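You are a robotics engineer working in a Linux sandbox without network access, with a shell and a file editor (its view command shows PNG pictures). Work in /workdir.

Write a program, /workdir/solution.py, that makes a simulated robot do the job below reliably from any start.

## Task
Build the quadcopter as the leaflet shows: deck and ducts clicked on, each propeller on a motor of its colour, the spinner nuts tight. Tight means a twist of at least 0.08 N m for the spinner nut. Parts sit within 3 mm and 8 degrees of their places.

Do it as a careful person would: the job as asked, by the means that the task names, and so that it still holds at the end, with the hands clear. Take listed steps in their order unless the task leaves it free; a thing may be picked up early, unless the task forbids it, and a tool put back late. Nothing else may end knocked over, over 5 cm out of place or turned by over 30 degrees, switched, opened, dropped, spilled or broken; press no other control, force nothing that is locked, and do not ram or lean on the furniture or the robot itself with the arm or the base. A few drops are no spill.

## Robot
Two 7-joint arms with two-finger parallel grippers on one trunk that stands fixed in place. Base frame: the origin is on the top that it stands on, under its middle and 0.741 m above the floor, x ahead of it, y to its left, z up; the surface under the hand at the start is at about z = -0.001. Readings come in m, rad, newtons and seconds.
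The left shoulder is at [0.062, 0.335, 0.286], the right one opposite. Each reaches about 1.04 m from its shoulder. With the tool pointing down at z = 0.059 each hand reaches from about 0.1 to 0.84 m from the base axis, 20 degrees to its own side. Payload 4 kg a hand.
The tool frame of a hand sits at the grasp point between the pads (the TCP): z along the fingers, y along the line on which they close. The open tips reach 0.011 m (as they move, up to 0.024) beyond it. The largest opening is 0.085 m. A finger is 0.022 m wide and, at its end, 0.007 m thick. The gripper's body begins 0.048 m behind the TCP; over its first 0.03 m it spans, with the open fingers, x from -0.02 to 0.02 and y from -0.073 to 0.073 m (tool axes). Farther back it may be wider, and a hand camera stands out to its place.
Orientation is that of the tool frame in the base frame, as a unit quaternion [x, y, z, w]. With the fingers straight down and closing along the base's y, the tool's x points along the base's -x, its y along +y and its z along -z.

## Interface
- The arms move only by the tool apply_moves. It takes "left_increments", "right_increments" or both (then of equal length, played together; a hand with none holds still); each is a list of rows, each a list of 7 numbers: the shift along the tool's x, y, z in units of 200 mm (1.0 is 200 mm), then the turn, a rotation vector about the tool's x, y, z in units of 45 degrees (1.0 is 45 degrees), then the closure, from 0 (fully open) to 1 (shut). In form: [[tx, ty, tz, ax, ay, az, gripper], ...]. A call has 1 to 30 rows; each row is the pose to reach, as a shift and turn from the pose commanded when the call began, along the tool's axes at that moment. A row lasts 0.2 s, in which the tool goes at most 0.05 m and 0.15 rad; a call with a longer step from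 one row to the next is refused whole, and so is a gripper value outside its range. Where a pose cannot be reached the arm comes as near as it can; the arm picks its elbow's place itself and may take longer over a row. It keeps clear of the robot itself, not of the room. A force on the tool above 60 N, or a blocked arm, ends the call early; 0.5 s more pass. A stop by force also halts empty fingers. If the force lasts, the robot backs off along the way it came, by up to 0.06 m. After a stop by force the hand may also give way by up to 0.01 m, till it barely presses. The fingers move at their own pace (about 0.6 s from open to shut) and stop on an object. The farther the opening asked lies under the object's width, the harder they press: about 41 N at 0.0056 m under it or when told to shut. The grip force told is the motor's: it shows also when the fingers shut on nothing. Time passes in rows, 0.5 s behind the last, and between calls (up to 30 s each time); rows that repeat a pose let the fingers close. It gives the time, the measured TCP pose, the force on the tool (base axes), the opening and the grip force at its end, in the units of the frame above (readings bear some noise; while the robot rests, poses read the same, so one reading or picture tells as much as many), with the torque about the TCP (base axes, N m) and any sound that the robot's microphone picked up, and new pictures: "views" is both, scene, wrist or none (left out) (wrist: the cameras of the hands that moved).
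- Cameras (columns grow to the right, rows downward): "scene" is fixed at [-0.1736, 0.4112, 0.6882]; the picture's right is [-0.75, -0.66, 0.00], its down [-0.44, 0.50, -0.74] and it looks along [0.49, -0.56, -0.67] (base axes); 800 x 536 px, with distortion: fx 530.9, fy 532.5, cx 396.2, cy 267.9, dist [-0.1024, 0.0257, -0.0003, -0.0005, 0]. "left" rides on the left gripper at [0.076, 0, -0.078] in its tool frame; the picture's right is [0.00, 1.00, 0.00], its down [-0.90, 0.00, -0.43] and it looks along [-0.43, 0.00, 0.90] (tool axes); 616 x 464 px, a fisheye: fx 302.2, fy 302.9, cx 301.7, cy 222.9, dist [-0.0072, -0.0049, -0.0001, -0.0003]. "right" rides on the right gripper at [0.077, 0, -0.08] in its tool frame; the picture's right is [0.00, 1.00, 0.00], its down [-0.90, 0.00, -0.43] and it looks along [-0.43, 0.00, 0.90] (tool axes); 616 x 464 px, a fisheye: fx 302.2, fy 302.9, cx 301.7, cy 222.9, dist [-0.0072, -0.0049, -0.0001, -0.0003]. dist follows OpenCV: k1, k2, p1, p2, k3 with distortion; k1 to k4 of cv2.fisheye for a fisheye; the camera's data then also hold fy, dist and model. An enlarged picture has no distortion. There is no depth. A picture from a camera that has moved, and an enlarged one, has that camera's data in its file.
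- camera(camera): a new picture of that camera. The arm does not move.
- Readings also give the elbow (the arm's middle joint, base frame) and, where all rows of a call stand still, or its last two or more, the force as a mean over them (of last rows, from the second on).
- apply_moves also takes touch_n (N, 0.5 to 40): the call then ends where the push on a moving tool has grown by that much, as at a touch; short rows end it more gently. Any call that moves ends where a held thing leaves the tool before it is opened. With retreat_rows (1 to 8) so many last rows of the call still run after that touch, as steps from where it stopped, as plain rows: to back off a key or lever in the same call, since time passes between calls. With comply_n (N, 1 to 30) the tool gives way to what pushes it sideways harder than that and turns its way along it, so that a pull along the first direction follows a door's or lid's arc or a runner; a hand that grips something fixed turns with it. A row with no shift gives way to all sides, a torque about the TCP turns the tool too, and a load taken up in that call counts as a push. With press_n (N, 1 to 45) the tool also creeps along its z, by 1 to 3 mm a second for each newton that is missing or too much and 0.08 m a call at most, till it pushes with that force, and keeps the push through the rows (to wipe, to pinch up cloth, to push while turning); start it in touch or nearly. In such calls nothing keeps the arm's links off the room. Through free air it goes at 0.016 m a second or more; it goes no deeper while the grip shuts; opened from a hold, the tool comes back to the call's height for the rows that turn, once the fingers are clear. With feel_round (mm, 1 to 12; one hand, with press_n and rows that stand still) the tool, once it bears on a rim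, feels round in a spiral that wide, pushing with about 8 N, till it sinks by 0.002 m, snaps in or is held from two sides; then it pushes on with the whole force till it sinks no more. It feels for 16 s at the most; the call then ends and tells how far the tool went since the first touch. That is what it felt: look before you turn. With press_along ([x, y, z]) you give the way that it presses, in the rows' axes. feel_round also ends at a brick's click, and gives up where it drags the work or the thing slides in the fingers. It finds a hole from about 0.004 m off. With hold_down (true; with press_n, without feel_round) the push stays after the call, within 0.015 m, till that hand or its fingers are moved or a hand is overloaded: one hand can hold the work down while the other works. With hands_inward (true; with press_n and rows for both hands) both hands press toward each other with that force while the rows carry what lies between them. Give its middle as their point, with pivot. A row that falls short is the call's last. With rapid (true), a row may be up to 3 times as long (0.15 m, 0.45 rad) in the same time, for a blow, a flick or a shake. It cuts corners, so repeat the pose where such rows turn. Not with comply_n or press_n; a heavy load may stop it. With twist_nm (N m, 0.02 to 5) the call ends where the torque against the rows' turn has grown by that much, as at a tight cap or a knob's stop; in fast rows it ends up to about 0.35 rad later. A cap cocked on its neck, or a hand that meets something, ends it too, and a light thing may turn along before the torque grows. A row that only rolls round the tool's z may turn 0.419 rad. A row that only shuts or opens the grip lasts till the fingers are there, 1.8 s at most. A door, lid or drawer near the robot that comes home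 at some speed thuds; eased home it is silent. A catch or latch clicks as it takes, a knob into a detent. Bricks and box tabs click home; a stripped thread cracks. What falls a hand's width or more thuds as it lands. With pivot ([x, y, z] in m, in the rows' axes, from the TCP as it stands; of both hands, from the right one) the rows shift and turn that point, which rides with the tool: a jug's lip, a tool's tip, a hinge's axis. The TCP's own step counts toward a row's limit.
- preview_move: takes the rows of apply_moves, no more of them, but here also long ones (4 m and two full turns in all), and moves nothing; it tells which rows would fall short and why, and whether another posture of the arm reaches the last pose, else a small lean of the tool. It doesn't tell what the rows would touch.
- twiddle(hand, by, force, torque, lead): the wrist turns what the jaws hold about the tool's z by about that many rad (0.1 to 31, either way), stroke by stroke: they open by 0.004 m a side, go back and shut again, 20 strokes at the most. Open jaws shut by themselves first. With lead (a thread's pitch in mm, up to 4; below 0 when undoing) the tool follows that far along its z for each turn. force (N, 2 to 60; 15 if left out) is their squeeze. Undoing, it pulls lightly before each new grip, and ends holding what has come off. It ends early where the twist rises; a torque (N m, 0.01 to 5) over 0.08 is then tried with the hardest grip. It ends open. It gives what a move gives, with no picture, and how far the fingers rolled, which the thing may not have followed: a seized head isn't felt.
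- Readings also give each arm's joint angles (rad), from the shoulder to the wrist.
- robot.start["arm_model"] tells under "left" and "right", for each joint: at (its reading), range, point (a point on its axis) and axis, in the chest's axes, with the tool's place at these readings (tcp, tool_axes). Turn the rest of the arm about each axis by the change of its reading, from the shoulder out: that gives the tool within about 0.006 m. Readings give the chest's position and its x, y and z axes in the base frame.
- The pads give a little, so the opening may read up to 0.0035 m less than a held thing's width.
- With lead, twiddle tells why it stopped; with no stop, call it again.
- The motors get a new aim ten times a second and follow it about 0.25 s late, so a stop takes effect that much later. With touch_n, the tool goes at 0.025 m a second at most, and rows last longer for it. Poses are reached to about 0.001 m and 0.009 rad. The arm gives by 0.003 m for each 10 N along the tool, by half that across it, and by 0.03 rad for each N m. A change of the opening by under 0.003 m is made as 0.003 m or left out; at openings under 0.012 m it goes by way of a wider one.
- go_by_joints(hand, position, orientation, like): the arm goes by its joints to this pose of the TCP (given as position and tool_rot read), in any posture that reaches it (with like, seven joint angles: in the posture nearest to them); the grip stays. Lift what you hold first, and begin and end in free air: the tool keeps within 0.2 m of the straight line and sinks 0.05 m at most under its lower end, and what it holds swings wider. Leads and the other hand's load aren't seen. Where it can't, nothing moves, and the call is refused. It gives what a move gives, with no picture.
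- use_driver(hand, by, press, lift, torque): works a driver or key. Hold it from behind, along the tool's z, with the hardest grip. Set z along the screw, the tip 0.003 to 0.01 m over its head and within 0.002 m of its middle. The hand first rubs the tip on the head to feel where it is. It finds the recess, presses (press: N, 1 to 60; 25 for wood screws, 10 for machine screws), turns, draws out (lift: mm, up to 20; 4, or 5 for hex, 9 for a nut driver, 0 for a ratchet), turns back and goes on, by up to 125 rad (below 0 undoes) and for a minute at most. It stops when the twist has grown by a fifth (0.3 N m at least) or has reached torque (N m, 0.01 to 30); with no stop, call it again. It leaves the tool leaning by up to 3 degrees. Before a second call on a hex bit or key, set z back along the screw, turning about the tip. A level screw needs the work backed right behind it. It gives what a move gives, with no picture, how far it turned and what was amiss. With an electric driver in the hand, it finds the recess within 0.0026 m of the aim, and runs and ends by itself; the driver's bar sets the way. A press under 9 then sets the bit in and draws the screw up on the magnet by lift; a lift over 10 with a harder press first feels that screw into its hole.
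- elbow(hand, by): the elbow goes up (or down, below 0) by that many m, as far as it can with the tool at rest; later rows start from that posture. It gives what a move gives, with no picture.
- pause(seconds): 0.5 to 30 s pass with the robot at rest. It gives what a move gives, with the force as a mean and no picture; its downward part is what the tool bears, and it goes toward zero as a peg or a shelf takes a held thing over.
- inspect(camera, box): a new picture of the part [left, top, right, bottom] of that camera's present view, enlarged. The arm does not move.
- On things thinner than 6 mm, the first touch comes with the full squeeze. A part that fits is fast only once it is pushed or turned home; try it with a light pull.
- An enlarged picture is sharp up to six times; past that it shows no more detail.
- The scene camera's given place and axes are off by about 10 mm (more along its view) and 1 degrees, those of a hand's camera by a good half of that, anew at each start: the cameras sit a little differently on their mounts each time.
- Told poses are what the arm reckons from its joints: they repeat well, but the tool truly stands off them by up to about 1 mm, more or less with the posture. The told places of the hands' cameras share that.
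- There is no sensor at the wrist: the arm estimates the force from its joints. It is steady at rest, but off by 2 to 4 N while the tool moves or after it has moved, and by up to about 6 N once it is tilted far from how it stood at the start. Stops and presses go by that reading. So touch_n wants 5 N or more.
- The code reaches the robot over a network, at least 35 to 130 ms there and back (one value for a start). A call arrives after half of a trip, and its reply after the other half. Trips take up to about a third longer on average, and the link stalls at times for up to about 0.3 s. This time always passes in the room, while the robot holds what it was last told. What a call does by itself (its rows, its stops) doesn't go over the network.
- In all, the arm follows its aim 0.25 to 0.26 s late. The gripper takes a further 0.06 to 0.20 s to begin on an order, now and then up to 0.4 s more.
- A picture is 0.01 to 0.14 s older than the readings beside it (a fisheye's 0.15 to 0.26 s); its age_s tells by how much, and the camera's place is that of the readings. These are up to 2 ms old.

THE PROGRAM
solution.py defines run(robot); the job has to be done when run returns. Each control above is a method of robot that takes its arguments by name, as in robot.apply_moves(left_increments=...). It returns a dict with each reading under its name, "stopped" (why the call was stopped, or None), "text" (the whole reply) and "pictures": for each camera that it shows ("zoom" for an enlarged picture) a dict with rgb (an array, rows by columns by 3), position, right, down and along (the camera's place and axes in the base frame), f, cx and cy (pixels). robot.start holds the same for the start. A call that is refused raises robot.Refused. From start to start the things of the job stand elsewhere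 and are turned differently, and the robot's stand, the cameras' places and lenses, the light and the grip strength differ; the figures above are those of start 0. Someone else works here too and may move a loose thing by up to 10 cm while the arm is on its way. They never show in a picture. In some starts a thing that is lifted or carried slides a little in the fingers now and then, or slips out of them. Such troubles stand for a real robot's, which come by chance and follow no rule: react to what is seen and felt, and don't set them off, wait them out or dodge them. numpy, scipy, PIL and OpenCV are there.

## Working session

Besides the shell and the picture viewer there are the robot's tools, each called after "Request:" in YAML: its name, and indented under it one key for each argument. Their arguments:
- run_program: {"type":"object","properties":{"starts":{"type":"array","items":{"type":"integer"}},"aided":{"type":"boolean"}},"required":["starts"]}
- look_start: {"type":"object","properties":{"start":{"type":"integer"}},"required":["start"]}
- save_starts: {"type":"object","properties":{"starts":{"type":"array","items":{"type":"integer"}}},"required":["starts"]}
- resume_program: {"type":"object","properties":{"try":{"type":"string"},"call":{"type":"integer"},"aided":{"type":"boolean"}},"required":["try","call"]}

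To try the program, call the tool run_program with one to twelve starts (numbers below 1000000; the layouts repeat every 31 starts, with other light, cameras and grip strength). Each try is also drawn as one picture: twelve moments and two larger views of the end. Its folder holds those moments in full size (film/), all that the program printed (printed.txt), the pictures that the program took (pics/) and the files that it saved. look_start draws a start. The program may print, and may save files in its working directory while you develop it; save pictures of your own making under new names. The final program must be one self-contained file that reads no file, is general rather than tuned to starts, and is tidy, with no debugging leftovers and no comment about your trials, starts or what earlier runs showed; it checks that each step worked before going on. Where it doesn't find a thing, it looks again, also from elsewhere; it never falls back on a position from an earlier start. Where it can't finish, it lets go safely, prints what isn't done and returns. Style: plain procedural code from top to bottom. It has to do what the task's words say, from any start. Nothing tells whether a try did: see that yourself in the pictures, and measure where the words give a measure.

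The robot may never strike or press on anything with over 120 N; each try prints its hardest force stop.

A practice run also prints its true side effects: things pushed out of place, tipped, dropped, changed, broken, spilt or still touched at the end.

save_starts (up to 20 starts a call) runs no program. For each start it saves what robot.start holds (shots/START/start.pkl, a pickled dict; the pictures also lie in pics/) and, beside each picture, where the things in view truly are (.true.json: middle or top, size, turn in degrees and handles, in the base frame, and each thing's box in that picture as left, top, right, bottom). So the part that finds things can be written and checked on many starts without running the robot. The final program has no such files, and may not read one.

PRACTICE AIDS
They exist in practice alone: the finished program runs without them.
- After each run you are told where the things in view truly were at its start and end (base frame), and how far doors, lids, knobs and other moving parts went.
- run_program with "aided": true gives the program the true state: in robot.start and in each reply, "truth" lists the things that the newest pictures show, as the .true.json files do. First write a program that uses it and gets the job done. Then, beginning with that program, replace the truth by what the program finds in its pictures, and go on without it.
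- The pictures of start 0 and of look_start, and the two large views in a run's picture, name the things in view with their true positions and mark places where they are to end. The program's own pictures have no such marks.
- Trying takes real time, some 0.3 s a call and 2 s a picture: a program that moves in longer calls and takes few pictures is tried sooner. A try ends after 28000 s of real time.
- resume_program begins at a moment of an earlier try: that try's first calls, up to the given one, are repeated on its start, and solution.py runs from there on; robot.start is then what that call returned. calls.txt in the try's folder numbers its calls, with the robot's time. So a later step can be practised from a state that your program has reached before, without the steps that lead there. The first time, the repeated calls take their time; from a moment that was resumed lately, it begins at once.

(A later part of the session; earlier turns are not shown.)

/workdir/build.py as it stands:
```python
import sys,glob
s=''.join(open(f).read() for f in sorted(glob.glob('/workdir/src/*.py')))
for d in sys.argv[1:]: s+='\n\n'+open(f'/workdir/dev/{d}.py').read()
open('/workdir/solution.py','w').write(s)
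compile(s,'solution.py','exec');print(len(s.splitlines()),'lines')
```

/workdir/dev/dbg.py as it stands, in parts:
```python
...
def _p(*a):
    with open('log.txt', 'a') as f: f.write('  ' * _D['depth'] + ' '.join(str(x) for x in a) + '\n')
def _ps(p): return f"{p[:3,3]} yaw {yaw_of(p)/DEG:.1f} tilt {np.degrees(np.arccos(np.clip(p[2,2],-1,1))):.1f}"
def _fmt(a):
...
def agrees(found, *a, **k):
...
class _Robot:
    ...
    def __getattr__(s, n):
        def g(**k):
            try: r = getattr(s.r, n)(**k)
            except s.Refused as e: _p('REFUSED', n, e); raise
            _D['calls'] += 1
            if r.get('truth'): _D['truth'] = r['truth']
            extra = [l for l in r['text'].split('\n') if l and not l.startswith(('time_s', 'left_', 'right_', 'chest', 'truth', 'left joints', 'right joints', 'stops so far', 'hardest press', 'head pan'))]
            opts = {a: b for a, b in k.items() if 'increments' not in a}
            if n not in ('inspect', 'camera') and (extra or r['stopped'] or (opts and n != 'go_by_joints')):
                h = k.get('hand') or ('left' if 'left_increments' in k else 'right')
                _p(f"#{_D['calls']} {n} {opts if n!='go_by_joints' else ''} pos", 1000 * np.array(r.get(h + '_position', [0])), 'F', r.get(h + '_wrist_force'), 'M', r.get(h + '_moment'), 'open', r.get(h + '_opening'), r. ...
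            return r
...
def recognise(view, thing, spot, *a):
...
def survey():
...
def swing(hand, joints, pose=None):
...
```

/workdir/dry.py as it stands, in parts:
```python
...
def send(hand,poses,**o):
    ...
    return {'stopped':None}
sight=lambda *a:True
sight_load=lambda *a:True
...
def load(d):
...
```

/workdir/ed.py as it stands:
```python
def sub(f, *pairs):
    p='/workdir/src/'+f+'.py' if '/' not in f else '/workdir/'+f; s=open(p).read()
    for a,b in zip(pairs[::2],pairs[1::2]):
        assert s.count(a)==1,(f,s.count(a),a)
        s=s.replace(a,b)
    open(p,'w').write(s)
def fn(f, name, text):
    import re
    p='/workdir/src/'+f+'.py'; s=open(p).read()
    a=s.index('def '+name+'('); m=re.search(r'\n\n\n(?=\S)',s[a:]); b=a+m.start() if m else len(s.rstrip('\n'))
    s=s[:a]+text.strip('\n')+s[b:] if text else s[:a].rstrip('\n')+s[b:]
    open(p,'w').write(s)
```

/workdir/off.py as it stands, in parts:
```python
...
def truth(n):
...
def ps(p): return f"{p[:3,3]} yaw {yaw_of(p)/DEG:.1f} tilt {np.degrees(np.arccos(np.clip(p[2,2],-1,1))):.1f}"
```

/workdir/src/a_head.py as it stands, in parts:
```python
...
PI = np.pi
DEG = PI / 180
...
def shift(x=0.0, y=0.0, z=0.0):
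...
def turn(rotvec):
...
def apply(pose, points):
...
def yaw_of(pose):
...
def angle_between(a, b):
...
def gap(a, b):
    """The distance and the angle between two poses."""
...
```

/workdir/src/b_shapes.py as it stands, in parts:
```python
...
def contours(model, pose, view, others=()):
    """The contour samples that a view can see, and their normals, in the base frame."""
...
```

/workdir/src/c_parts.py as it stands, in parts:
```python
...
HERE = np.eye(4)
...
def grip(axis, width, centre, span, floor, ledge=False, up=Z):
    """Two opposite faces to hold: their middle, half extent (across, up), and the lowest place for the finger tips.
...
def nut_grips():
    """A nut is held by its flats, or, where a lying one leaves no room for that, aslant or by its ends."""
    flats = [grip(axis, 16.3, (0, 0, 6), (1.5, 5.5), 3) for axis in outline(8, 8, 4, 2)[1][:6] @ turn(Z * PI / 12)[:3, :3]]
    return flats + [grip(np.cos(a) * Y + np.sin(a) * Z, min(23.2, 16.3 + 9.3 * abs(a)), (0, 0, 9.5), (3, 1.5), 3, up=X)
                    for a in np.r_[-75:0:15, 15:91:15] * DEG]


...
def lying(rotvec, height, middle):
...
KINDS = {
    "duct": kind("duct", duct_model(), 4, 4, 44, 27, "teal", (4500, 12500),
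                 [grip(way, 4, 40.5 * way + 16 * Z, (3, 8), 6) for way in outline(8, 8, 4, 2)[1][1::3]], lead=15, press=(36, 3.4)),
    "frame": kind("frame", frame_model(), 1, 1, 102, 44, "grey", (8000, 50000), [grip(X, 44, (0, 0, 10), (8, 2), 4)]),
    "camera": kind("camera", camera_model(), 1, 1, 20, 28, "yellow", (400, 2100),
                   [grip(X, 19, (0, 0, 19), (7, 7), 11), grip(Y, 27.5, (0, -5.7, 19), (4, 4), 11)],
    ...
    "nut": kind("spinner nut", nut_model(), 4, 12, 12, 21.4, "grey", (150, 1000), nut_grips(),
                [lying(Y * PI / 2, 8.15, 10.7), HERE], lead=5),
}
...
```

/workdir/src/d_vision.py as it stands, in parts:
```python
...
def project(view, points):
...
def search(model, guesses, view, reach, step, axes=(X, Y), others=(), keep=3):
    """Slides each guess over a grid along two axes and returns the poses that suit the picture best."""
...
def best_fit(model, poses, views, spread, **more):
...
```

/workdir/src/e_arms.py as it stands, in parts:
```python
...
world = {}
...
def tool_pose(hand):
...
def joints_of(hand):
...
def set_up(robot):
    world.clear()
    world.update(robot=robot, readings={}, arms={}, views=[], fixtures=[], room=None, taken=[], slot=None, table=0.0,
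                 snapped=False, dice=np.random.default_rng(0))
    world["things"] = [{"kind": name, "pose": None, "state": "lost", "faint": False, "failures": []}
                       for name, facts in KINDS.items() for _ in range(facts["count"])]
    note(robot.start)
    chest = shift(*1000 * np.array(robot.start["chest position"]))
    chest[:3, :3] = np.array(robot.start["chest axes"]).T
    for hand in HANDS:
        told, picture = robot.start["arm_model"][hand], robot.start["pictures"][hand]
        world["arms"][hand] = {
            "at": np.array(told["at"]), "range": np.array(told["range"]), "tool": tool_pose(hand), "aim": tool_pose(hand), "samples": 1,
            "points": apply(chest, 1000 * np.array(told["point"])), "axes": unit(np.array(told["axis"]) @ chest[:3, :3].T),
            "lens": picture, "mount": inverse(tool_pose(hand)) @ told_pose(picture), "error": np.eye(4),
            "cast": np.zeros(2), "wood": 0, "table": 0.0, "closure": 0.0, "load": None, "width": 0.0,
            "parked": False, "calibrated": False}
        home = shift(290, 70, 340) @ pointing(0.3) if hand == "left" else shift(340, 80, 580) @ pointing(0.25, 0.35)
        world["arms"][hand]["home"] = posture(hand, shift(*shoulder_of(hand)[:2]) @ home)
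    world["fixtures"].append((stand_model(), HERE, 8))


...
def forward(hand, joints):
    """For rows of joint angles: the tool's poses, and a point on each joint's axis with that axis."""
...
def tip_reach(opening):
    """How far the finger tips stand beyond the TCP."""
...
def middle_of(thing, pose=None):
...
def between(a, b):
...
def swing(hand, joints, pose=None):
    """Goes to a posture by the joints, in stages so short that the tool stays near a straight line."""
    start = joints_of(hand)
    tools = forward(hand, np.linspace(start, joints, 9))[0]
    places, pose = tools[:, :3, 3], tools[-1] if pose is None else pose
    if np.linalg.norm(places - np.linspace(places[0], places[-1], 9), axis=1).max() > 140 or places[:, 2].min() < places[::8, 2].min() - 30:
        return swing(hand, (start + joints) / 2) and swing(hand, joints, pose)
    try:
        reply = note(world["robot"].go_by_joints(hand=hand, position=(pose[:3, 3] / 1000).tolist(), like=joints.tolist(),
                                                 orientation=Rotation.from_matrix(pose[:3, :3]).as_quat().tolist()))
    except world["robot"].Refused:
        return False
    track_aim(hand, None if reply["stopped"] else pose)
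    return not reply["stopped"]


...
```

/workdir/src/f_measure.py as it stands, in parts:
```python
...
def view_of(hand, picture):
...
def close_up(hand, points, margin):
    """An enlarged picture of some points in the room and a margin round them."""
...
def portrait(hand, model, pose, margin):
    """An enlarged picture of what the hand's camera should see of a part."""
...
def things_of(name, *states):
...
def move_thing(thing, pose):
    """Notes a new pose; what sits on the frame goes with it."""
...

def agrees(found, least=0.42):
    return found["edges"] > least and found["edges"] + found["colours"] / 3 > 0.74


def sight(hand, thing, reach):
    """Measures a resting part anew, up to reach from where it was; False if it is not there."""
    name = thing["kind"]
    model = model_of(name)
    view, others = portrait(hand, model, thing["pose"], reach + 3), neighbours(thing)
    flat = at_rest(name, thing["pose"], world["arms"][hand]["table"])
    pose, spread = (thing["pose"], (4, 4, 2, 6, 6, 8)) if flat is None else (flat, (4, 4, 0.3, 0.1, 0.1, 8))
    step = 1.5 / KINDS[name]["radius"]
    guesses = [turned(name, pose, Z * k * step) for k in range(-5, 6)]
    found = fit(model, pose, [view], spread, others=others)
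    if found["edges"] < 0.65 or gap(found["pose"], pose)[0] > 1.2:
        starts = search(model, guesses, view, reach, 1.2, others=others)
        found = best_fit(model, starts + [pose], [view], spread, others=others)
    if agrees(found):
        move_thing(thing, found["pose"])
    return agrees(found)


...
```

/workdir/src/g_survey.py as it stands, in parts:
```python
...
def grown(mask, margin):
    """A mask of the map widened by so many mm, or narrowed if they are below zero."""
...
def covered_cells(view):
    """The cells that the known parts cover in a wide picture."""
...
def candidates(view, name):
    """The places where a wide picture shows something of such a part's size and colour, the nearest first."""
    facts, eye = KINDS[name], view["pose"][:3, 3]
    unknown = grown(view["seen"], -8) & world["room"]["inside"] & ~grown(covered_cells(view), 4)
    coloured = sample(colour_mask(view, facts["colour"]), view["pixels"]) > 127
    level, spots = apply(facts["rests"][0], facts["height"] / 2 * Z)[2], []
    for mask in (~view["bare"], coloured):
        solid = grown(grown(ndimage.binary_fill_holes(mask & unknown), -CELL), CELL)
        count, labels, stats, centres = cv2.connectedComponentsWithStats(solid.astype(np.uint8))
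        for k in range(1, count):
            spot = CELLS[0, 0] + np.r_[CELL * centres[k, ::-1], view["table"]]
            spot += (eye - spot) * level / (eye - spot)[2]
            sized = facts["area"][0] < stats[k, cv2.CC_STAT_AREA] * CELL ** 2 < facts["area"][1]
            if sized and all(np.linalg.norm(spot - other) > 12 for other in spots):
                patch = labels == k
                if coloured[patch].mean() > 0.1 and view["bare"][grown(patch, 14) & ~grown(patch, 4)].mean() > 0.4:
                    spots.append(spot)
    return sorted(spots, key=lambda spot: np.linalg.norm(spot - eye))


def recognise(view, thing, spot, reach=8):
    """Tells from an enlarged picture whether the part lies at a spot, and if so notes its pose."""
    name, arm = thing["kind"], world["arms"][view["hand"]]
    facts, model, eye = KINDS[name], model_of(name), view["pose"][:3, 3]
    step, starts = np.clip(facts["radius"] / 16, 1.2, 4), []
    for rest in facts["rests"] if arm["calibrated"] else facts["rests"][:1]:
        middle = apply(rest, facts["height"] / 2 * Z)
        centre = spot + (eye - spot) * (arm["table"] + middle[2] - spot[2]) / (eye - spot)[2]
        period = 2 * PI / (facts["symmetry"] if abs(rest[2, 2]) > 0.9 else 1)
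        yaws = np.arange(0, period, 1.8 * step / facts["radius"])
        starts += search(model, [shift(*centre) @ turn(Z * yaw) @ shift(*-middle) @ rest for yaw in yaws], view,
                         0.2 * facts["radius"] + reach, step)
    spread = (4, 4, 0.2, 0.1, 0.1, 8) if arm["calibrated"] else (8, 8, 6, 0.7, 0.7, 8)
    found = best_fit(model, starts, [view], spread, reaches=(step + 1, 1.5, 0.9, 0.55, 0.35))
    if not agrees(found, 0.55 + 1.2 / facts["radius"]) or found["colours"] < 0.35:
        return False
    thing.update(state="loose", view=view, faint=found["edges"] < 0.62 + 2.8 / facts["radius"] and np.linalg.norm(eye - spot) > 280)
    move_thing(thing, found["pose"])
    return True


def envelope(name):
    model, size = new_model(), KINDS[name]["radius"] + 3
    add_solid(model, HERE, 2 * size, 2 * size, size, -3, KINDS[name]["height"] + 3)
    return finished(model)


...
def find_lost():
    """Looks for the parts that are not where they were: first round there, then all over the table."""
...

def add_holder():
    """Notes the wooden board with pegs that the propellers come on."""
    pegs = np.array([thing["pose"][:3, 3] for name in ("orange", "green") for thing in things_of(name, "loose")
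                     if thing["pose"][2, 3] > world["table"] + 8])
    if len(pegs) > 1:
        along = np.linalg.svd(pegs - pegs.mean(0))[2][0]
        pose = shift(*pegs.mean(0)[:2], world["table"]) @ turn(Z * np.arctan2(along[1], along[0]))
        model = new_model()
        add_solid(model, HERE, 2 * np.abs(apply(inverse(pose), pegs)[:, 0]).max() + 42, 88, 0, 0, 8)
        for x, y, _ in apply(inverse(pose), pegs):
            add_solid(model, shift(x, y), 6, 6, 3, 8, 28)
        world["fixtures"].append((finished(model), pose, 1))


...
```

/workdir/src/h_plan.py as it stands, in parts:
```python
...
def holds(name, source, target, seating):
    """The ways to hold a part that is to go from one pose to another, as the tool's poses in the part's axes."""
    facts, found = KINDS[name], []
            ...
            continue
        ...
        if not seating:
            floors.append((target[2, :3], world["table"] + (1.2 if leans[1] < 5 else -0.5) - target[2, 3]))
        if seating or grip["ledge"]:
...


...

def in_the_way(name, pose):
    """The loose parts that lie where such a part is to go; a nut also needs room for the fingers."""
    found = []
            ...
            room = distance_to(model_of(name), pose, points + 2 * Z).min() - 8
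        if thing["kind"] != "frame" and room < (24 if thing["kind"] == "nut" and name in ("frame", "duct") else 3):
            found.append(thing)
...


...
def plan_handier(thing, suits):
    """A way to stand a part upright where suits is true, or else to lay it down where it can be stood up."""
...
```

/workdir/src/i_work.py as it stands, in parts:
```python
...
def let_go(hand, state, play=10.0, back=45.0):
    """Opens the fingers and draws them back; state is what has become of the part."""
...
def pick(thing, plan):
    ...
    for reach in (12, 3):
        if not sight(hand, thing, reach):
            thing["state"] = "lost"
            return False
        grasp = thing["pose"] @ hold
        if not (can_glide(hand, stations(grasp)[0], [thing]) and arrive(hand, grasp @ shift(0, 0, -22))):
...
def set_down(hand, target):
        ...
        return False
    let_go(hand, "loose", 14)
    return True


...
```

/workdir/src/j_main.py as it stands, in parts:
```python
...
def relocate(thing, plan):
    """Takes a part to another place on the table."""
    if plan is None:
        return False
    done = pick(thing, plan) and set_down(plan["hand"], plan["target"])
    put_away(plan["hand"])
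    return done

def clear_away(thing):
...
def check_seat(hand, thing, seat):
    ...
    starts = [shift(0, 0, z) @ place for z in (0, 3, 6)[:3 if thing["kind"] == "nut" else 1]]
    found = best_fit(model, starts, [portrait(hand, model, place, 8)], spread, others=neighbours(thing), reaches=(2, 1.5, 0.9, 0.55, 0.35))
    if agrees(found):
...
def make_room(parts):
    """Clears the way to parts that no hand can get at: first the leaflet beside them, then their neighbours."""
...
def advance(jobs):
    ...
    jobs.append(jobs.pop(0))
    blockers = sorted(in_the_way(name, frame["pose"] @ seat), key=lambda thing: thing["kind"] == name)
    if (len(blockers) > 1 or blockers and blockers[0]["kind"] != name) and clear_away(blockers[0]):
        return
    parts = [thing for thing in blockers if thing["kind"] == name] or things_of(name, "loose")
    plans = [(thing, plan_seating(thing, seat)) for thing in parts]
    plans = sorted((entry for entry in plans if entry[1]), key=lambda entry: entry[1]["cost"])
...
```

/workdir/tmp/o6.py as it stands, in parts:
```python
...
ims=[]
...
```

```bash
cd /workdir && python3 montage.py /tmp/m.png 4 0.5 runs/024_start3/f{196,226,255,262,263,225}.jpg runs/024_start4/f{107,206}.jpg runs/024_start1/f{098,112,127,128}.jpg; grep "^ARM" runs/024_start*/log.txt | sort -u
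```

```text
runs/024_start0/log.txt:ARM left True [  3.31  -2.15 -16.06] [-1.55 -8.58 -9.19] -1.46
runs/024_start0/log.txt:ARM right True [ 1.06 -1.84 -2.32] [-3.71  1.33 -5.69] -1.31
runs/024_start1/log.txt:ARM left True [ 6.95 -3.73  1.15] [12.62 10.74  2.32] -10.9
runs/024_start1/log.txt:ARM right True [ 5.92 -3.83 -2.27] [ 1.   -0.63  0.64] -10.28
runs/024_start3/log.txt:ARM left True [3.05 4.93 3.11] [-0.74  4.13 -3.94] -1.15
runs/024_start3/log.txt:ARM right True [ 0.87 -2.93 -2.78] [  2.7  -12.57  -2.11] -1.62
runs/024_start4/log.txt:ARM left True [-2.96  5.    3.88] [ 6.11  4.04 -0.09] -3.89
runs/024_start4/log.txt:ARM right True [ 6.19 -2.52 15.06] [-1.09 -0.32 -6.71] -5.99
```

View /tmp/m.png

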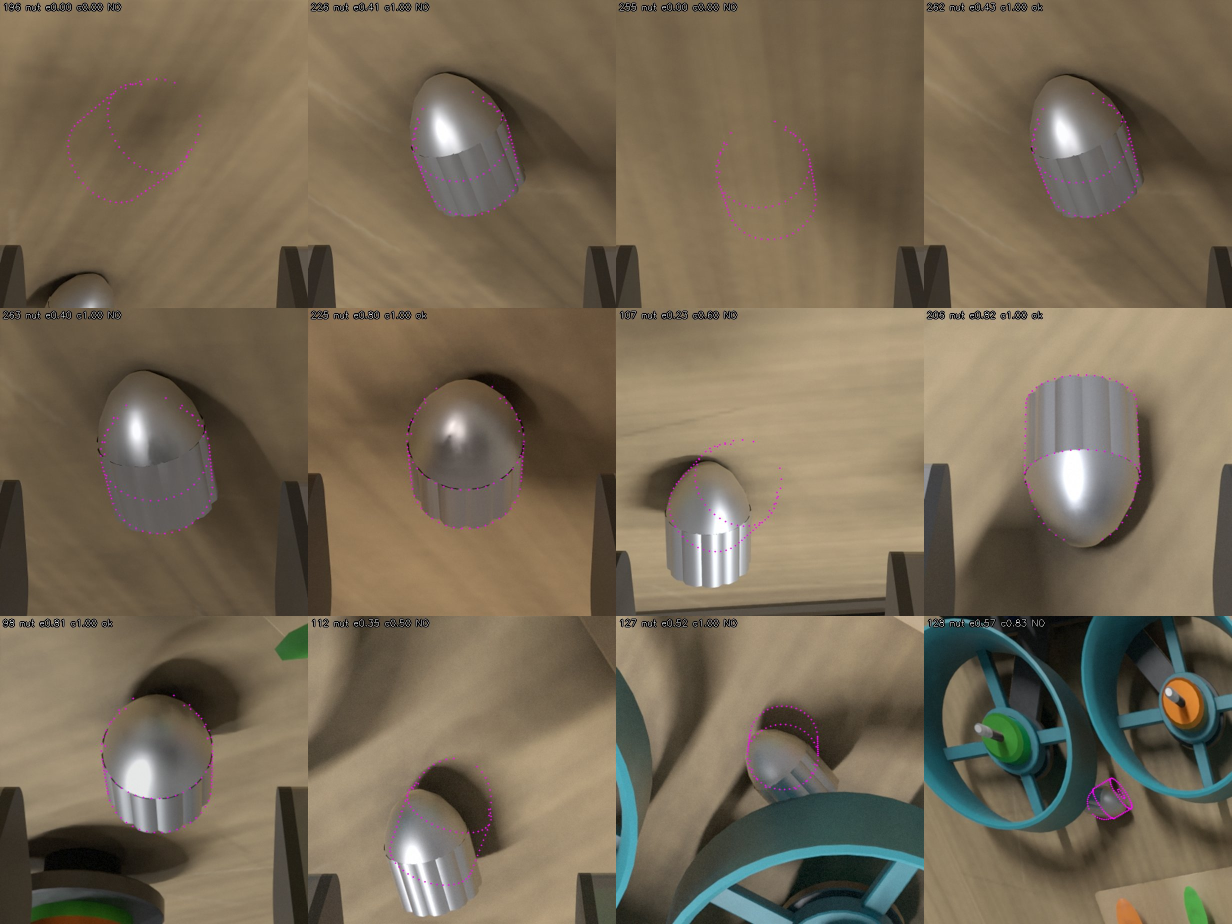

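```bash
cd /workdir && cat > /tmp/a.py <<'EOF'
exec(open('/workdir/off.py').read())
import os
for n in sorted(int(x) for x in os.listdir('shots')):
    print(n,[(t['tilt'],round(1000*(t['foot_top_z'][1]-t['foot_top_z'][0]))) for t in truth(n) if t['name']=='spinner nut'])
EOF
python3 /tmp/a.py; grep -B1 "recognise.*nut.*True" runs/024_start3/log.txt | grep fit | cut -c1-120;  grep -B1 "recognise.*nut.*True" runs/024_start4/log.txt | grep fit | cut -c1-120
```

```text
0 [(90, 16), (90, 16), (90, 16)]
1 [(90, 17), (90, 17), (90, 17)]
2 [(90, 16), (90, 16), (90, 16)]
3 [(90, 16), (90, 16), (90, 16)]
4 [(90, 17), (90, 17), (90, 17)]
5 [(90, 16), (90, 16), (90, 16)]
6 [(90, 17), (90, 17), (90, 17)]
7 [(90, 16), (90, 16), (90, 16)]
8 [(90, 16), (90, 16), (90, 16)]
9 [(90, 17), (90, 17), (90, 17)]
10 [(90, 17), (90, 17), (90, 17)]
11 [(90, 17), (90, 17), (90, 17)]
12 [(90, 16), (90, 21), (90, 16)]
13 [(90, 16), (90, 16), (90, 16)]
14 [(90, 17), (90, 17), (90, 17)]
15 [(90, 16), (90, 16), (90, 16)]
16 [(90, 16), (90, 16), (90, 16)]
17 [(90, 16), (90, 16), (90, 16)]
18 [(90, 17), (90, 17), (90, 17)]
19 [(90, 16), (90, 16), (90, 16)]
20 [(90, 16), (90, 16), (90, 16)]
      fit 3 nut e0.83 c1.00 ok [ 242.43 -235.09    5.65] yaw -59.0 tilt 90.2 moved [-0.15 -0.27 -2.5 ]
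      fit 4 nut e0.81 c1.00 ok [ 168.43 -251.71    7.77] yaw 70.2 tilt 90.0 moved [-0.16  0.05 -0.38]
      fit 14 nut e0.90 c1.00 ok [ 692.07 -285.56    4.29] yaw -50.6 tilt 89.4 moved [ 1.55 -0.23 -3.86]
      fit 15 nut e0.90 c1.00 ok [494.1   42.46  -1.7 ] yaw -99.8 tilt 90.1 moved [-0.86  7.35 -9.85]
    fit 40 nut e0.82 c1.00 ok [ 243.27 -229.03    6.53] yaw 120.5 tilt 90.0 moved [-0.34 -0.22  0.  ]
    fit 41 nut e0.80 c1.00 ok [ 168.51 -245.57    6.54] yaw 70.0 tilt 90.0 moved [-0.31  0.02  0.02]
    fit 42 nut e0.90 c1.00 ok [ 695.67 -280.75    6.52] yaw -50.7 tilt 90.0 moved [ 0.01  0.   -0.01]
    fit 43 nut e0.90 c1.00 ok [498.09  45.68   6.5 ] yaw 80.1 tilt 90.0 moved [-0.28 -0.   -0.03]
      fit 45 nut e0.80 c1.00 ok [ 243.35 -228.83    6.57] yaw 121.2 tilt 90.0 moved [-0.09  0.58  0.04]
      fit 46 nut e0.84 c1.00 ok [ 168.75 -245.16    6.54] yaw -108.8 tilt 90.0 moved [-0.48  0.35  0.01]
      fit 209 nut e0.79 c1.00 ok [ 263.83 -307.61    6.54] yaw 82.4 tilt 90.0 moved [0.01 0.57 0.01]
      fit 210 nut e0.66 c0.70 ok [ 261.96 -308.24    6.53] yaw -106.8 tilt 90.0 moved [ 0.65 -0.24  0.01]
      fit 240 nut e0.68 c1.00 ok [506.79  31.88   6.52] yaw 104.8 tilt 90.0 moved [ 2.76  0.36 -0.01]
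      fit 241 nut e0.80 c1.00 ok [506.82  31.75   6.49] yaw 93.7 tilt 90.0 moved [-2.97  0.07 -0.04]
      fit 260 nut e0.83 c0.88 ok [ 264.32 -304.59    6.51] yaw -119.4 tilt 90.0 moved [ 3.7   0.92 -0.02]
      fit 261 nut e0.65 c0.70 ok [ 262.15 -307.71    6.53] yaw -101.8 tilt 90.0 moved [ 0.13 -0.49 -0.  ]
      fit 298 nut e0.76 c1.00 ok [ 262.59 -305.85    6.51] yaw -102.7 tilt 90.0 moved [ 0.52 -0.07 -0.02]
      fit 301 nut e0.69 c1.00 ok [ 263.36 -299.45   -1.63] yaw -0.0 tilt 0.0 moved [ 0.51 -0.82 -0.01]
      fit 308 nut e0.72 c0.93 ok [236.27 464.19  -1.62] yaw 10.3 tilt 0.0 moved [0.85 0.44 0.01]
      fit 11 nut e0.82 c1.00 ok [ 288.77 -378.51   15.34] yaw 130.8 tilt 90.0 moved [-2.01 -0.54  7.19]
      fit 13 nut e0.82 c1.00 ok [ 475.54 -478.99   13.25] yaw -0.7 tilt 90.0 moved [-3.75  1.66  5.1 ]
      fit 14 nut e0.91 c1.00 ok [ 303.22 -685.81   13.82] yaw -68.4 tilt 89.8 moved [-2.29  5.16  5.67]
      fit 25 nut e0.76 c1.00 ok [ 567.61 -701.93   17.51] yaw 27.3 tilt 89.9 moved [1.02 3.   9.36]
    fit 48 nut e0.83 c1.00 ok [ 292.81 -382.84    2.15] yaw 129.3 tilt 90.0 moved [-0.46 -0.39 -0.01]
    fit 49 nut e0.82 c1.00 ok [ 477.28 -480.92    2.14] yaw 170.7 tilt 90.0 moved [-0.84 -3.05 -0.02]
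    fit 50 nut e0.90 c1.00 ok [ 308.56 -687.45    2.14] yaw -67.9 tilt 90.0 moved [-0.36 -0.2  -0.01]
    fit 51 nut e0.76 c1.00 ok [ 570.22 -708.84    2.17] yaw 23.7 tilt 90.0 moved [-0.48  0.9   0.02]
      fit 52 nut e0.67 c1.00 ok [ 293.89 -382.99    2.14] yaw 139.9 tilt 90.0 moved [ 2.18  0.58 -0.01]
      fit 53 nut e0.85 c1.00 ok [ 477.47 -482.32    2.18] yaw -180.0 tilt 90.0 moved [0.05 0.5  0.02]
      fit 54 nut e0.74 c1.00 ok [ 571.04 -709.35    2.2 ] yaw -155.5 tilt 90.0 moved [-0.5   0.46  0.05]
      fit 121 nut e0.76 c1.00 ok [ 534.7  -518.78    2.16] yaw 94.4 tilt 90.0 moved [0.61 0.19 0.  ]
      fit 122 nut e0.86 c1.00 ok [ 534.64 -519.13    2.13] yaw 95.1 tilt 90.0 moved [ 0.17  0.22 -0.03]
      fit 207 nut e0.68 c1.00 ok [209.05   7.7   -5.98] yaw 0.0 tilt 0.0 moved [0.02 0.49 0.01]
```

```bash
cd /workdir && python3 montage.py /tmp/m.png 4 0.5 runs/024_start3/f{209,210,260,261,298,301,308,240}.jpg runs/024_start4/f{052,053,122,207}.jpg; ls runs/024_start3/pics | wc -l; ls runs/024_start3/pics | tail -3;  ls runs/024_start3/film
```

```text
712
949_zoom.png
951_zoom.json
951_zoom.png
00_0s.png
01_61s.png
02_101s.png
03_183s.png
04_294s.png
05_465s.png
06_640s.png
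07_878s.png
08_1096s.png
09_1360s.png
10_1675s.png
11_1976s.png
```

View /tmp/m.png

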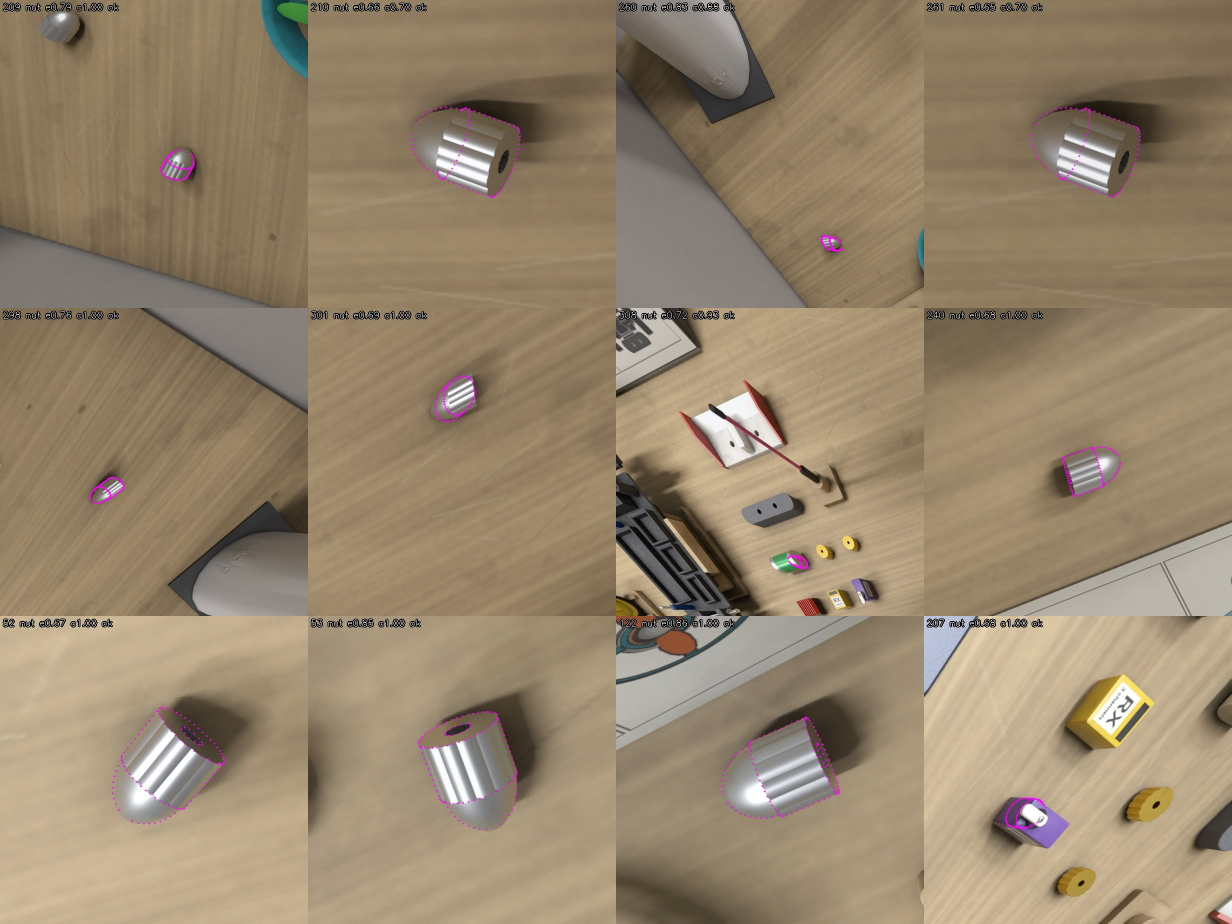

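```bash
cd /workdir && cat > /tmp/a.py <<'EOF'
exec(open('/workdir/off.py').read())
d='runs/024_start3'
world.update(pickle.load(open(d+'/world.pkl','rb')))
fs=sorted(glob.glob(d+'/pics/*_zoom.png'))
small={f:cv2.resize((255*(cv2.imread(f)/255.)**0.7).astype(np.uint8),(32,32),interpolation=3).astype(float) for f in fs}
def view(n,hand):
    im=cv2.resize(cv2.imread(f'{d}/f{n:03d}.jpg'),(32,32),interpolation=3)
    f=min(fs,key=lambda f:np.abs(small[f]-im).mean()); j=json.load(open(f[:-3]+'json')); j['rgb']=cv2.imread(f)[:,:,::-1].copy()
    return view_of(hand,j)
m=KINDS['nut']['model']; ims=[]
for n in (210,261,226,262,263):
    v=view(n,'right'); best=None
    for a in (0,10,18,25,32,40):
        rest=lying(Y*(PI/2+a*DEG),8.15,10.7)
        st=search(m,[shift(261,-299,-1.6)@turn(Z*y*DEG)@rest for y in range(0,360,8)],v,10,1.2)
        f=best_fit(m,st,[v],(4,4,0.3,6,6,8))
        if best is None or f['score']>best['score']: best=f
    print(n,best['edges'],ps(best['pose']),apply(best['pose'],10.7*Z),best['pose'][:3,2])
    im=v['rgb'][:,:,::-1].copy()
    for u in project(v,contours(m,best['pose'],v)[0]): cv2.circle(im,(int(u[0]),int(u[1])),1,(255,0,255),-1)
    ims.append(im[120:480,130:490])
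cv2.imwrite('/tmp/m.png',np.hstack(ims[1:]))
EOF
python3 /tmp/a.py
```

```text
210 0.8339628591890459 [ 265.47 -307.53   11.02] yaw -83.9 tilt 117.1 [ 264.43 -298.06    6.14] [-0.1   0.89 -0.46]
261 0.830558954012256 [ 264.7  -307.24    9.93] yaw -87.4 tilt 117.0 [ 263.66 -297.77    5.06] [-0.1   0.89 -0.45]
226 0.805941334412801 [ 265.4  -307.18   11.12] yaw -83.9 tilt 117.3 [ 264.36 -297.73    6.21] [-0.1   0.88 -0.46]
262 0.818786314209661 [ 264.97 -308.2     9.99] yaw -87.6 tilt 117.0 [ 263.98 -298.71    5.13] [-0.09  0.89 -0.45]
263 0.8117320966702445 [ 264.84 -307.67   10.88] yaw -88.4 tilt 117.8 [ 263.8  -298.26    5.89] [-0.1   0.88 -0.47]
```

```bash
cd /workdir && cat > stats.py <<'EOF'
import sys,glob,re,collections,numpy as np
D=collections.defaultdict(list)
for p in sys.argv[1:]:
  for f in glob.glob(f'/workdir/runs/{p}*/log.txt'):
    st=[]
    for l in open(f):
        s=l.strip()
        if s.startswith('> '): st.append(s.split()[1])
        elif s.startswith('< ') and st: st.pop()
        m=re.match(r'fit (\d+) (\S+) e(\S+) c(\S+) (ok|NO)',s)
        if m: D[m[2].rstrip('+'),st[-1] if st else ''].append((float(m[3]),float(m[4]),m[5],f.split('/')[-2].replace('_start','s')+'/'+m[1]))
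for k in sorted(D):
    v=sorted(D[k]); ok=[x for x in v if x[2]=='ok']; no=[x for x in v if x[2]=='NO']
    print(*k,len(ok),'med %.2f'%np.median([x[0] for x in ok] or [0]),'low',[(x[0],x[1],x[3]) for x in ok[:2]],'cmin',min([x[1] for x in ok],default=0),'NO',len(no),[(x[0],x[1],x[3]) for x in no[-2:]] if k[1]!='look_at' else '')
EOF
python3 stats.py 024 | tr -d "'"
```

```text
battery check_seat 4 med 0.82 low [(0.77, 1.0, 024s0/104), (0.82, 1.0, 024s1/96)] cmin 0.94 NO 0 []
battery look_at 6 med 0.74 low [(0.68, 0.94, 024s1/44), (0.71, 1.0, 024s1/10)] cmin 0.89 NO 0 
battery pick 8 med 0.70 low [(0.61, 1.0, 024s0/95), (0.66, 1.0, 024s3/94)] cmin 0.88 NO 0 []
battery reconsider 4 med 0.71 low [(0.69, 1.0, 024s3/35), (0.7, 1.0, 024s1/34)] cmin 0.97 NO 0 []
battery sight_load 12 med 0.81 low [(0.72, 1.0, 024s0/97), (0.73, 1.0, 024s3/101)] cmin 1.0 NO 0 []
board check_seat 4 med 0.85 low [(0.83, 0.39, 024s0/75), (0.83, 0.78, 024s1/73)] cmin 0.22 NO 0 []
board look_at 4 med 0.87 low [(0.82, 0.61, 024s4/17), (0.84, 0.76, 024s1/3)] cmin 0.48 NO 1 
board pick 10 med 0.86 low [(0.78, 0.35, 024s0/64), (0.83, 0.8, 024s4/74)] cmin 0.35 NO 0 []
board reconsider 4 med 0.88 low [(0.82, 0.78, 024s1/32), (0.87, 0.61, 024s4/41)] cmin 0.43 NO 0 []
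board sight_load 14 med 0.84 low [(0.74, 0.79, 024s1/71), (0.79, 0.4, 024s0/73)] cmin 0.4 NO 0 []
camera check_seat 4 med 0.94 low [(0.88, 0.73, 024s1/60), (0.93, 1.0, 024s4/73)] cmin 0.73 NO 0 []
camera look_at 5 med 0.80 low [(0.72, 0.96, 024s1/43), (0.79, 0.96, 024s1/2)] cmin 0.77 NO 0 
camera pick 10 med 0.92 low [(0.71, 0.96, 024s1/51), (0.87, 0.96, 024s1/52)] cmin 0.56 NO 0 []
camera reconsider 4 med 0.83 low [(0.71, 0.96, 024s1/31), (0.78, 0.91, 024s4/40)] cmin 0.77 NO 0 []
camera sight_load 14 med 0.93 low [(0.69, 0.81, 024s4/71), (0.79, 0.69, 024s1/58)] cmin 0.56 NO 0 []
deck check_seat 8 med 0.81 low [(0.77, 1.0, 024s0/94), (0.78, 1.0, 024s0/91)] cmin 1.0 NO 0 []
deck look_at 5 med 0.81 low [(0.8, 0.82, 024s1/4), (0.81, 1.0, 024s3/2)] cmin 0.82 NO 0 
deck pick 14 med 0.81 low [(0.73, 0.97, 024s0/77), (0.75, 0.9, 024s0/76)] cmin 0.9 NO 0 []
deck reconsider 4 med 0.81 low [(0.79, 0.81, 024s1/33), (0.8, 1.0, 024s4/42)] cmin 0.81 NO 0 []
deck sight_load 14 med 0.79 low [(0.68, 1.0, 024s0/78), (0.74, 0.91, 024s3/80)] cmin 0.91 NO 0 []
duct calibrate 46 med 0.82 low [(0.75, 0.9, 024s1/22), (0.76, 0.88, 024s4/59)] cmin 0.85 NO 0 []
duct check_seat 32 med 0.83 low [(0.77, 0.79, 024s1/165), (0.77, 0.85, 024s4/132)] cmin 0.7 NO 0 []
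duct look_at 17 med 0.83 low [(0.74, 0.96, 024s4/26), (0.77, 0.95, 024s4/28)] cmin 0.91 NO 1 
duct pick 36 med 0.79 low [(0.73, 0.85, 024s0/145), (0.73, 0.96, 024s3/131)] cmin 0.84 NO 0 []
duct reconsider 16 med 0.82 low [(0.76, 0.96, 024s4/36), (0.77, 0.95, 024s4/38)] cmin 0.9 NO 0 []
duct sight_load 49 med 0.75 low [(0.68, 0.55, 024s1/163), (0.68, 0.61, 024s3/124)] cmin 0.55 NO 0 []
frame insert 157 med 0.83 low [(0.72, 0.99, 024s0/98), (0.73, 0.99, 024s0/100)] cmin 0.57 NO 0 []
frame keep_to_frame 90 med 0.83 low [(0.69, 0.77, 024s3/253), (0.72, 0.97, 024s0/103)] cmin 0.62 NO 0 []
frame look_at 4 med 0.86 low [(0.79, 0.92, 024s0/18), (0.86, 0.61, 024s1/1)] cmin 0.61 NO 1 
frame pick 2 med 0.84 low [(0.84, 0.93, 024s3/53), (0.85, 0.97, 024s3/54)] cmin 0.93 NO 0 []
frame reconsider 4 med 0.85 low [(0.79, 0.92, 024s0/31), (0.85, 0.6, 024s1/30)] cmin 0.6 NO 0 []
frame sight_load 1 med 0.83 low [(0.83, 0.93, 024s3/55)] cmin 0.93 NO 0 []
green check_seat 8 med 0.83 low [(0.75, 0.44, 024s0/206), (0.8, 0.88, 024s4/184)] cmin 0.44 NO 0 []
green look_at 8 med 0.91 low [(0.89, 1.0, 024s4/8), (0.9, 0.98, 024s4/9)] cmin 0.98 NO 0 
green pick 16 med 0.83 low [(0.8, 0.37, 024s4/176), (0.8, 0.37, 024s4/196)] cmin 0.35 NO 0 []
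green reconsider 8 med 0.91 low [(0.89, 0.98, 024s4/47), (0.89, 1.0, 024s4/46)] cmin 0.98 NO 0 []
green sight_load 25 med 0.79 low [(0.71, 0.4, 024s0/202), (0.72, 0.42, 024s0/199)] cmin 0.4 NO 0 []
nut check_seat 2 med 0.80 low [(0.79, 1.0, 024s3/223), (0.8, 1.0, 024s3/254)] cmin 1.0 NO 0 []
nut look_at 41 med 0.80 low [(0.65, 0.7, 024s3/261), (0.66, 0.7, 024s3/210)] cmin 0.7 NO 126 
nut pick 31 med 0.80 low [(0.43, 1.0, 024s3/262), (0.67, 1.0, 024s3/245)] cmin 1.0 NO 6 [(0.4, 1.0, 024s3/263), (0.41, 1.0, 024s3/226)]
nut reconsider 16 med 0.82 low [(0.74, 0.86, 024s0/41), (0.74, 1.0, 024s1/41)] cmin 0.86 NO 0 []
nut sight_load 10 med 0.78 low [(0.46, 1.0, 024s4/219), (0.76, 1.0, 024s3/216)] cmin 1.0 NO 1 [(0.44, 0.88, 024s1/211)]
orange check_seat 8 med 0.82 low [(0.76, 0.8, 024s1/178), (0.77, 0.4, 024s0/194)] cmin 0.4 NO 0 []
orange look_at 8 med 0.89 low [(0.88, 0.86, 024s3/11), (0.88, 0.97, 024s1/11)] cmin 0.86 NO 0 
orange pick 16 med 0.81 low [(0.77, 0.48, 024s4/165), (0.78, 0.46, 024s4/166)] cmin 0.45 NO 0 []
orange reconsider 8 med 0.89 low [(0.87, 1.0, 024s4/44), (0.88, 0.97, 024s1/36)] cmin 0.86 NO 0 []
orange sight_load 28 med 0.81 low [(0.73, 0.43, 024s0/187), (0.74, 0.47, 024s4/192)] cmin 0.33 NO 0 []
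```

```bash
cd /workdir && cat > /tmp/e3.py <<'EOF'
exec(open('/workdir/ed.py').read())
sub('c_parts','grip(axis, 16.3, (0, 0, 6), (1.5, 5.5), 3)','grip(axis, 16.3, (0, 0, 6), (4, 5.5), 3)',
 '[lying(Y * PI / 2, 8.15, 10.7), HERE]','[lying(Y * PI / 2, 8.15, 10.7), HERE, lying(Y * 117 * DEG, 7.8, 10.7)]')
sub('h_plan','(1.2 if leans[1] < 5 else -0.5)','(1.2 if leans[1] < 5 else -4.5)')
sub('f_measure','def agrees(found, least=0.42):','def agrees(found, least=0.52):',
 'view, others = portrait(hand, model, thing["pose"], reach + 3), neighbours(thing)','view, others = portrait(hand, model, thing["pose"], reach + 3), neighbours(thing, middle_of(thing))')
fn('f_measure','neighbours','''
def neighbours(thing, place):
    """The other parts that may hide some of a thing at a place."""
    reach = KINDS[thing["kind"]]["radius"] + 70
    return [(KINDS[other["kind"]]["model"], other["pose"]) for other in world["things"]
            if other is not thing and other["state"] != "lost" and (thing["kind"], other["state"]) != ("frame", "seated")
            and np.linalg.norm(middle_of(other) - place) < reach + KINDS[other["kind"]]["radius"]]
''')
sub('j_main','others=neighbours(thing), reaches=','others=neighbours(thing, place[:3, 3]),\n                     reaches=')
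sub('g_survey','step, starts = np.clip(facts["radius"] / 16, 1.2, 4), []','step, starts, others = np.clip(facts["radius"] / 16, 1.2, 4), [], neighbours(thing, spot)',
 '0.2 * facts["radius"] + reach, step)','0.2 * facts["radius"] + reach, step, others=others)',
 'found = best_fit(model, starts, [view], spread, reaches=(step + 1','found = best_fit(model, starts, [view], spread, others=others, reaches=(step + 1',
 '''        return False
    thing.update(state="loose", view''','''        return False
    if any(np.linalg.norm(middle_of(twin) - middle_of(thing, found["pose"])) < 12 for twin in things_of(name, "loose", "seated")):
        return False
    thing.update(state="loose", view''',
 'def envelope(name):','''def still_there(hand, thing, reach):
    """Measures a loose part. If it is not as it was noted, looks whether it has rolled or tipped over close by."""
    if sight(hand, thing, reach):
        return True
    thing["state"] = "lost"
    recognise(close_up(hand, middle_of(thing), 1.2 * KINDS[thing["kind"]]["radius"] + 30), thing, middle_of(thing), 25)
    return False


def envelope(name):''')
sub('i_work','''        if not sight(hand, thing, reach):
            thing["state"] = "lost"
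            return False
''','''        if not still_there(hand, thing, reach):
            return False
''','''    let_go(hand, "loose", 14)
    return True''','''    thing = arm["load"][0]
    let_go(hand, "loose", 14)
    move_thing(thing, target)
    return still_there(hand, thing, 8)''')
sub('e_arms','''    except world["robot"].Refused:
        return False
''','''    except world["robot"].Refused:
        if np.abs(joints - start).max() > 0.6:
            return swing(hand, (start + joints) / 2) and swing(hand, joints, pose)
        return not send(hand, [*forward(hand, between(start, joints))[0], pose])["stopped"] and gap(tool_pose(hand), pose)[0] < 2
''')
sub('./dev/dbg.py',"""def _ps(p): return f"{p[:3,3]} yaw {yaw_of(p)/DEG:.1f} tilt""","""def _ps(p): return f"{p[:3,3]} yaw {(yaw_of(p) if abs(p[2,0])<0.8 else np.arctan2(p[1,2],p[0,2]))/DEG:.1f} tilt""",
"_p('REFUSED', n, e); raise","_p('REFUSED', n, e, *([joints_of(k['hand']), np.array(k['like']), 1000 * np.array(k['position'])] if 'like' in k else [])); raise")
sub('./dry.py','sight=lambda *a:True','sight=still_there=lambda *a:True')
EOF
python3 /tmp/e3.py; cat > /tmp/a.py <<'EOF'
exec(open('/workdir/off.py').read())
world.update(pickle.load(open('runs/024_start3/world.pkl','rb'))); world['table']=0
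for r in (0,2):
  src=KINDS['nut']['rests'][r]
  for h in holds('nut',src,HERE,False)[:14]:
    t=h['tool']; tip=apply(t,tip_reach(h['width'])*Z); pts=np.array([(0,0,z) for z in (0,3,6,9,12)])
    print(r,round(h['width'],1),'lean',round(angle_between((src@t)[:3,2],-Z)/DEG),round(angle_between(t[:3,2],-Z)/DEG),'cam up at source %.2f'%(src@t)[2,0],'cost %.2f'%h['cost'],np.minimum((tip-pts)@t[:3,2],11-np.abs((tip-pts)@t[:3,0])))
EOF
python3 /tmp/a.py
```

```text
0 16.3 lean 60 30 cam up at source 0.87 cost 5.31 [-2.44  0.16  2.76  4.68  3.18]
0 16.3 lean 30 60 cam up at source -0.50 cost 5.60 [-1.56 -0.06  1.44  2.94  4.44]
0 16.3 lean 50 40 cam up at source 0.77 cost 6.60 [-3.17 -0.88  1.42  3.72  3.86]
0 16.3 lean 40 50 cam up at source -0.64 cost 6.74 [-2.88 -0.95  0.98  2.91  4.61]
0 16.3 lean 50 40 cam up at source -0.77 cost 7.83 [-3.17 -0.88  1.42  3.72  3.86]
```

```bash
cd /workdir && cat > /tmp/e4.py <<'EOF'
exec(open('/workdir/ed.py').read())
sub('h_plan','def in_the_way(name, pose):','def in_the_way(name, pose, finger_room=24):','room < (24 if thing','room < (finger_room if thing')
sub('j_main','''    blockers = sorted(in_the_way(name, frame["pose"] @ seat), key=lambda thing: thing["kind"] == name)
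    if (len(blockers) > 1 or blockers and blockers[0]["kind"] != name) and clear_away(blockers[0]):
        return
    parts = [thing for thing in blockers if thing["kind"] == name] or things_of(name, "loose")
''','''    blockers = in_the_way(name, frame["pose"] @ seat)
    parts = [thing for thing in blockers if thing["kind"] == name][:1] or things_of(name, "loose")
    for thing in blockers:
        if not any(thing is part for part in parts):
            plan = plan_handier(thing, can_stand_up)
            if plan or any(thing is other for other in in_the_way(name, frame["pose"] @ seat, 3)):
                relocate(thing, plan) if plan else make_room([thing])
                return
''')
sub('g_survey','''    unknown = grown(view["seen"], -8) & world["room"]["inside"] & ~grown(covered_cells(view), 4)''',
'''    unknown = grown(view["seen"], -8) & world["room"]["inside"] & ~grown(covered_cells(view), 4) & ~world["foreign"]''',
'''    add_holder()''' + '\n','''    add_holder()
    world["foreign"] = (world["room"]["clutter"] == 0) & (not things_of(None, "lost"))
''')
sub('e_arms','snapped=False, dice=','snapped=False, foreign=np.False_, dice=')
EOF
python3 /tmp/e4.py; cat > dev/t8.py <<'EOF'
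def build(steps):
    survey()
    world["site"] = things_of("frame")[0]["pose"]
    for k in range(14):
        if things_of(None, "lost"): find_lost()
        todo = [t for t in things_of("nut", "loose") if t["pose"][2, 2] < 0.9]
        _p('==== ADVANCE', ['nut'] * len(todo))
        if not todo: break
        t = todo[k % len(todo)]
        plan = plan_handier(t, can_stand_up)
        relocate(t, plan) if plan else make_room([t])
EOF
python3 build.py dbg t8
```

```text
2257 lines
```

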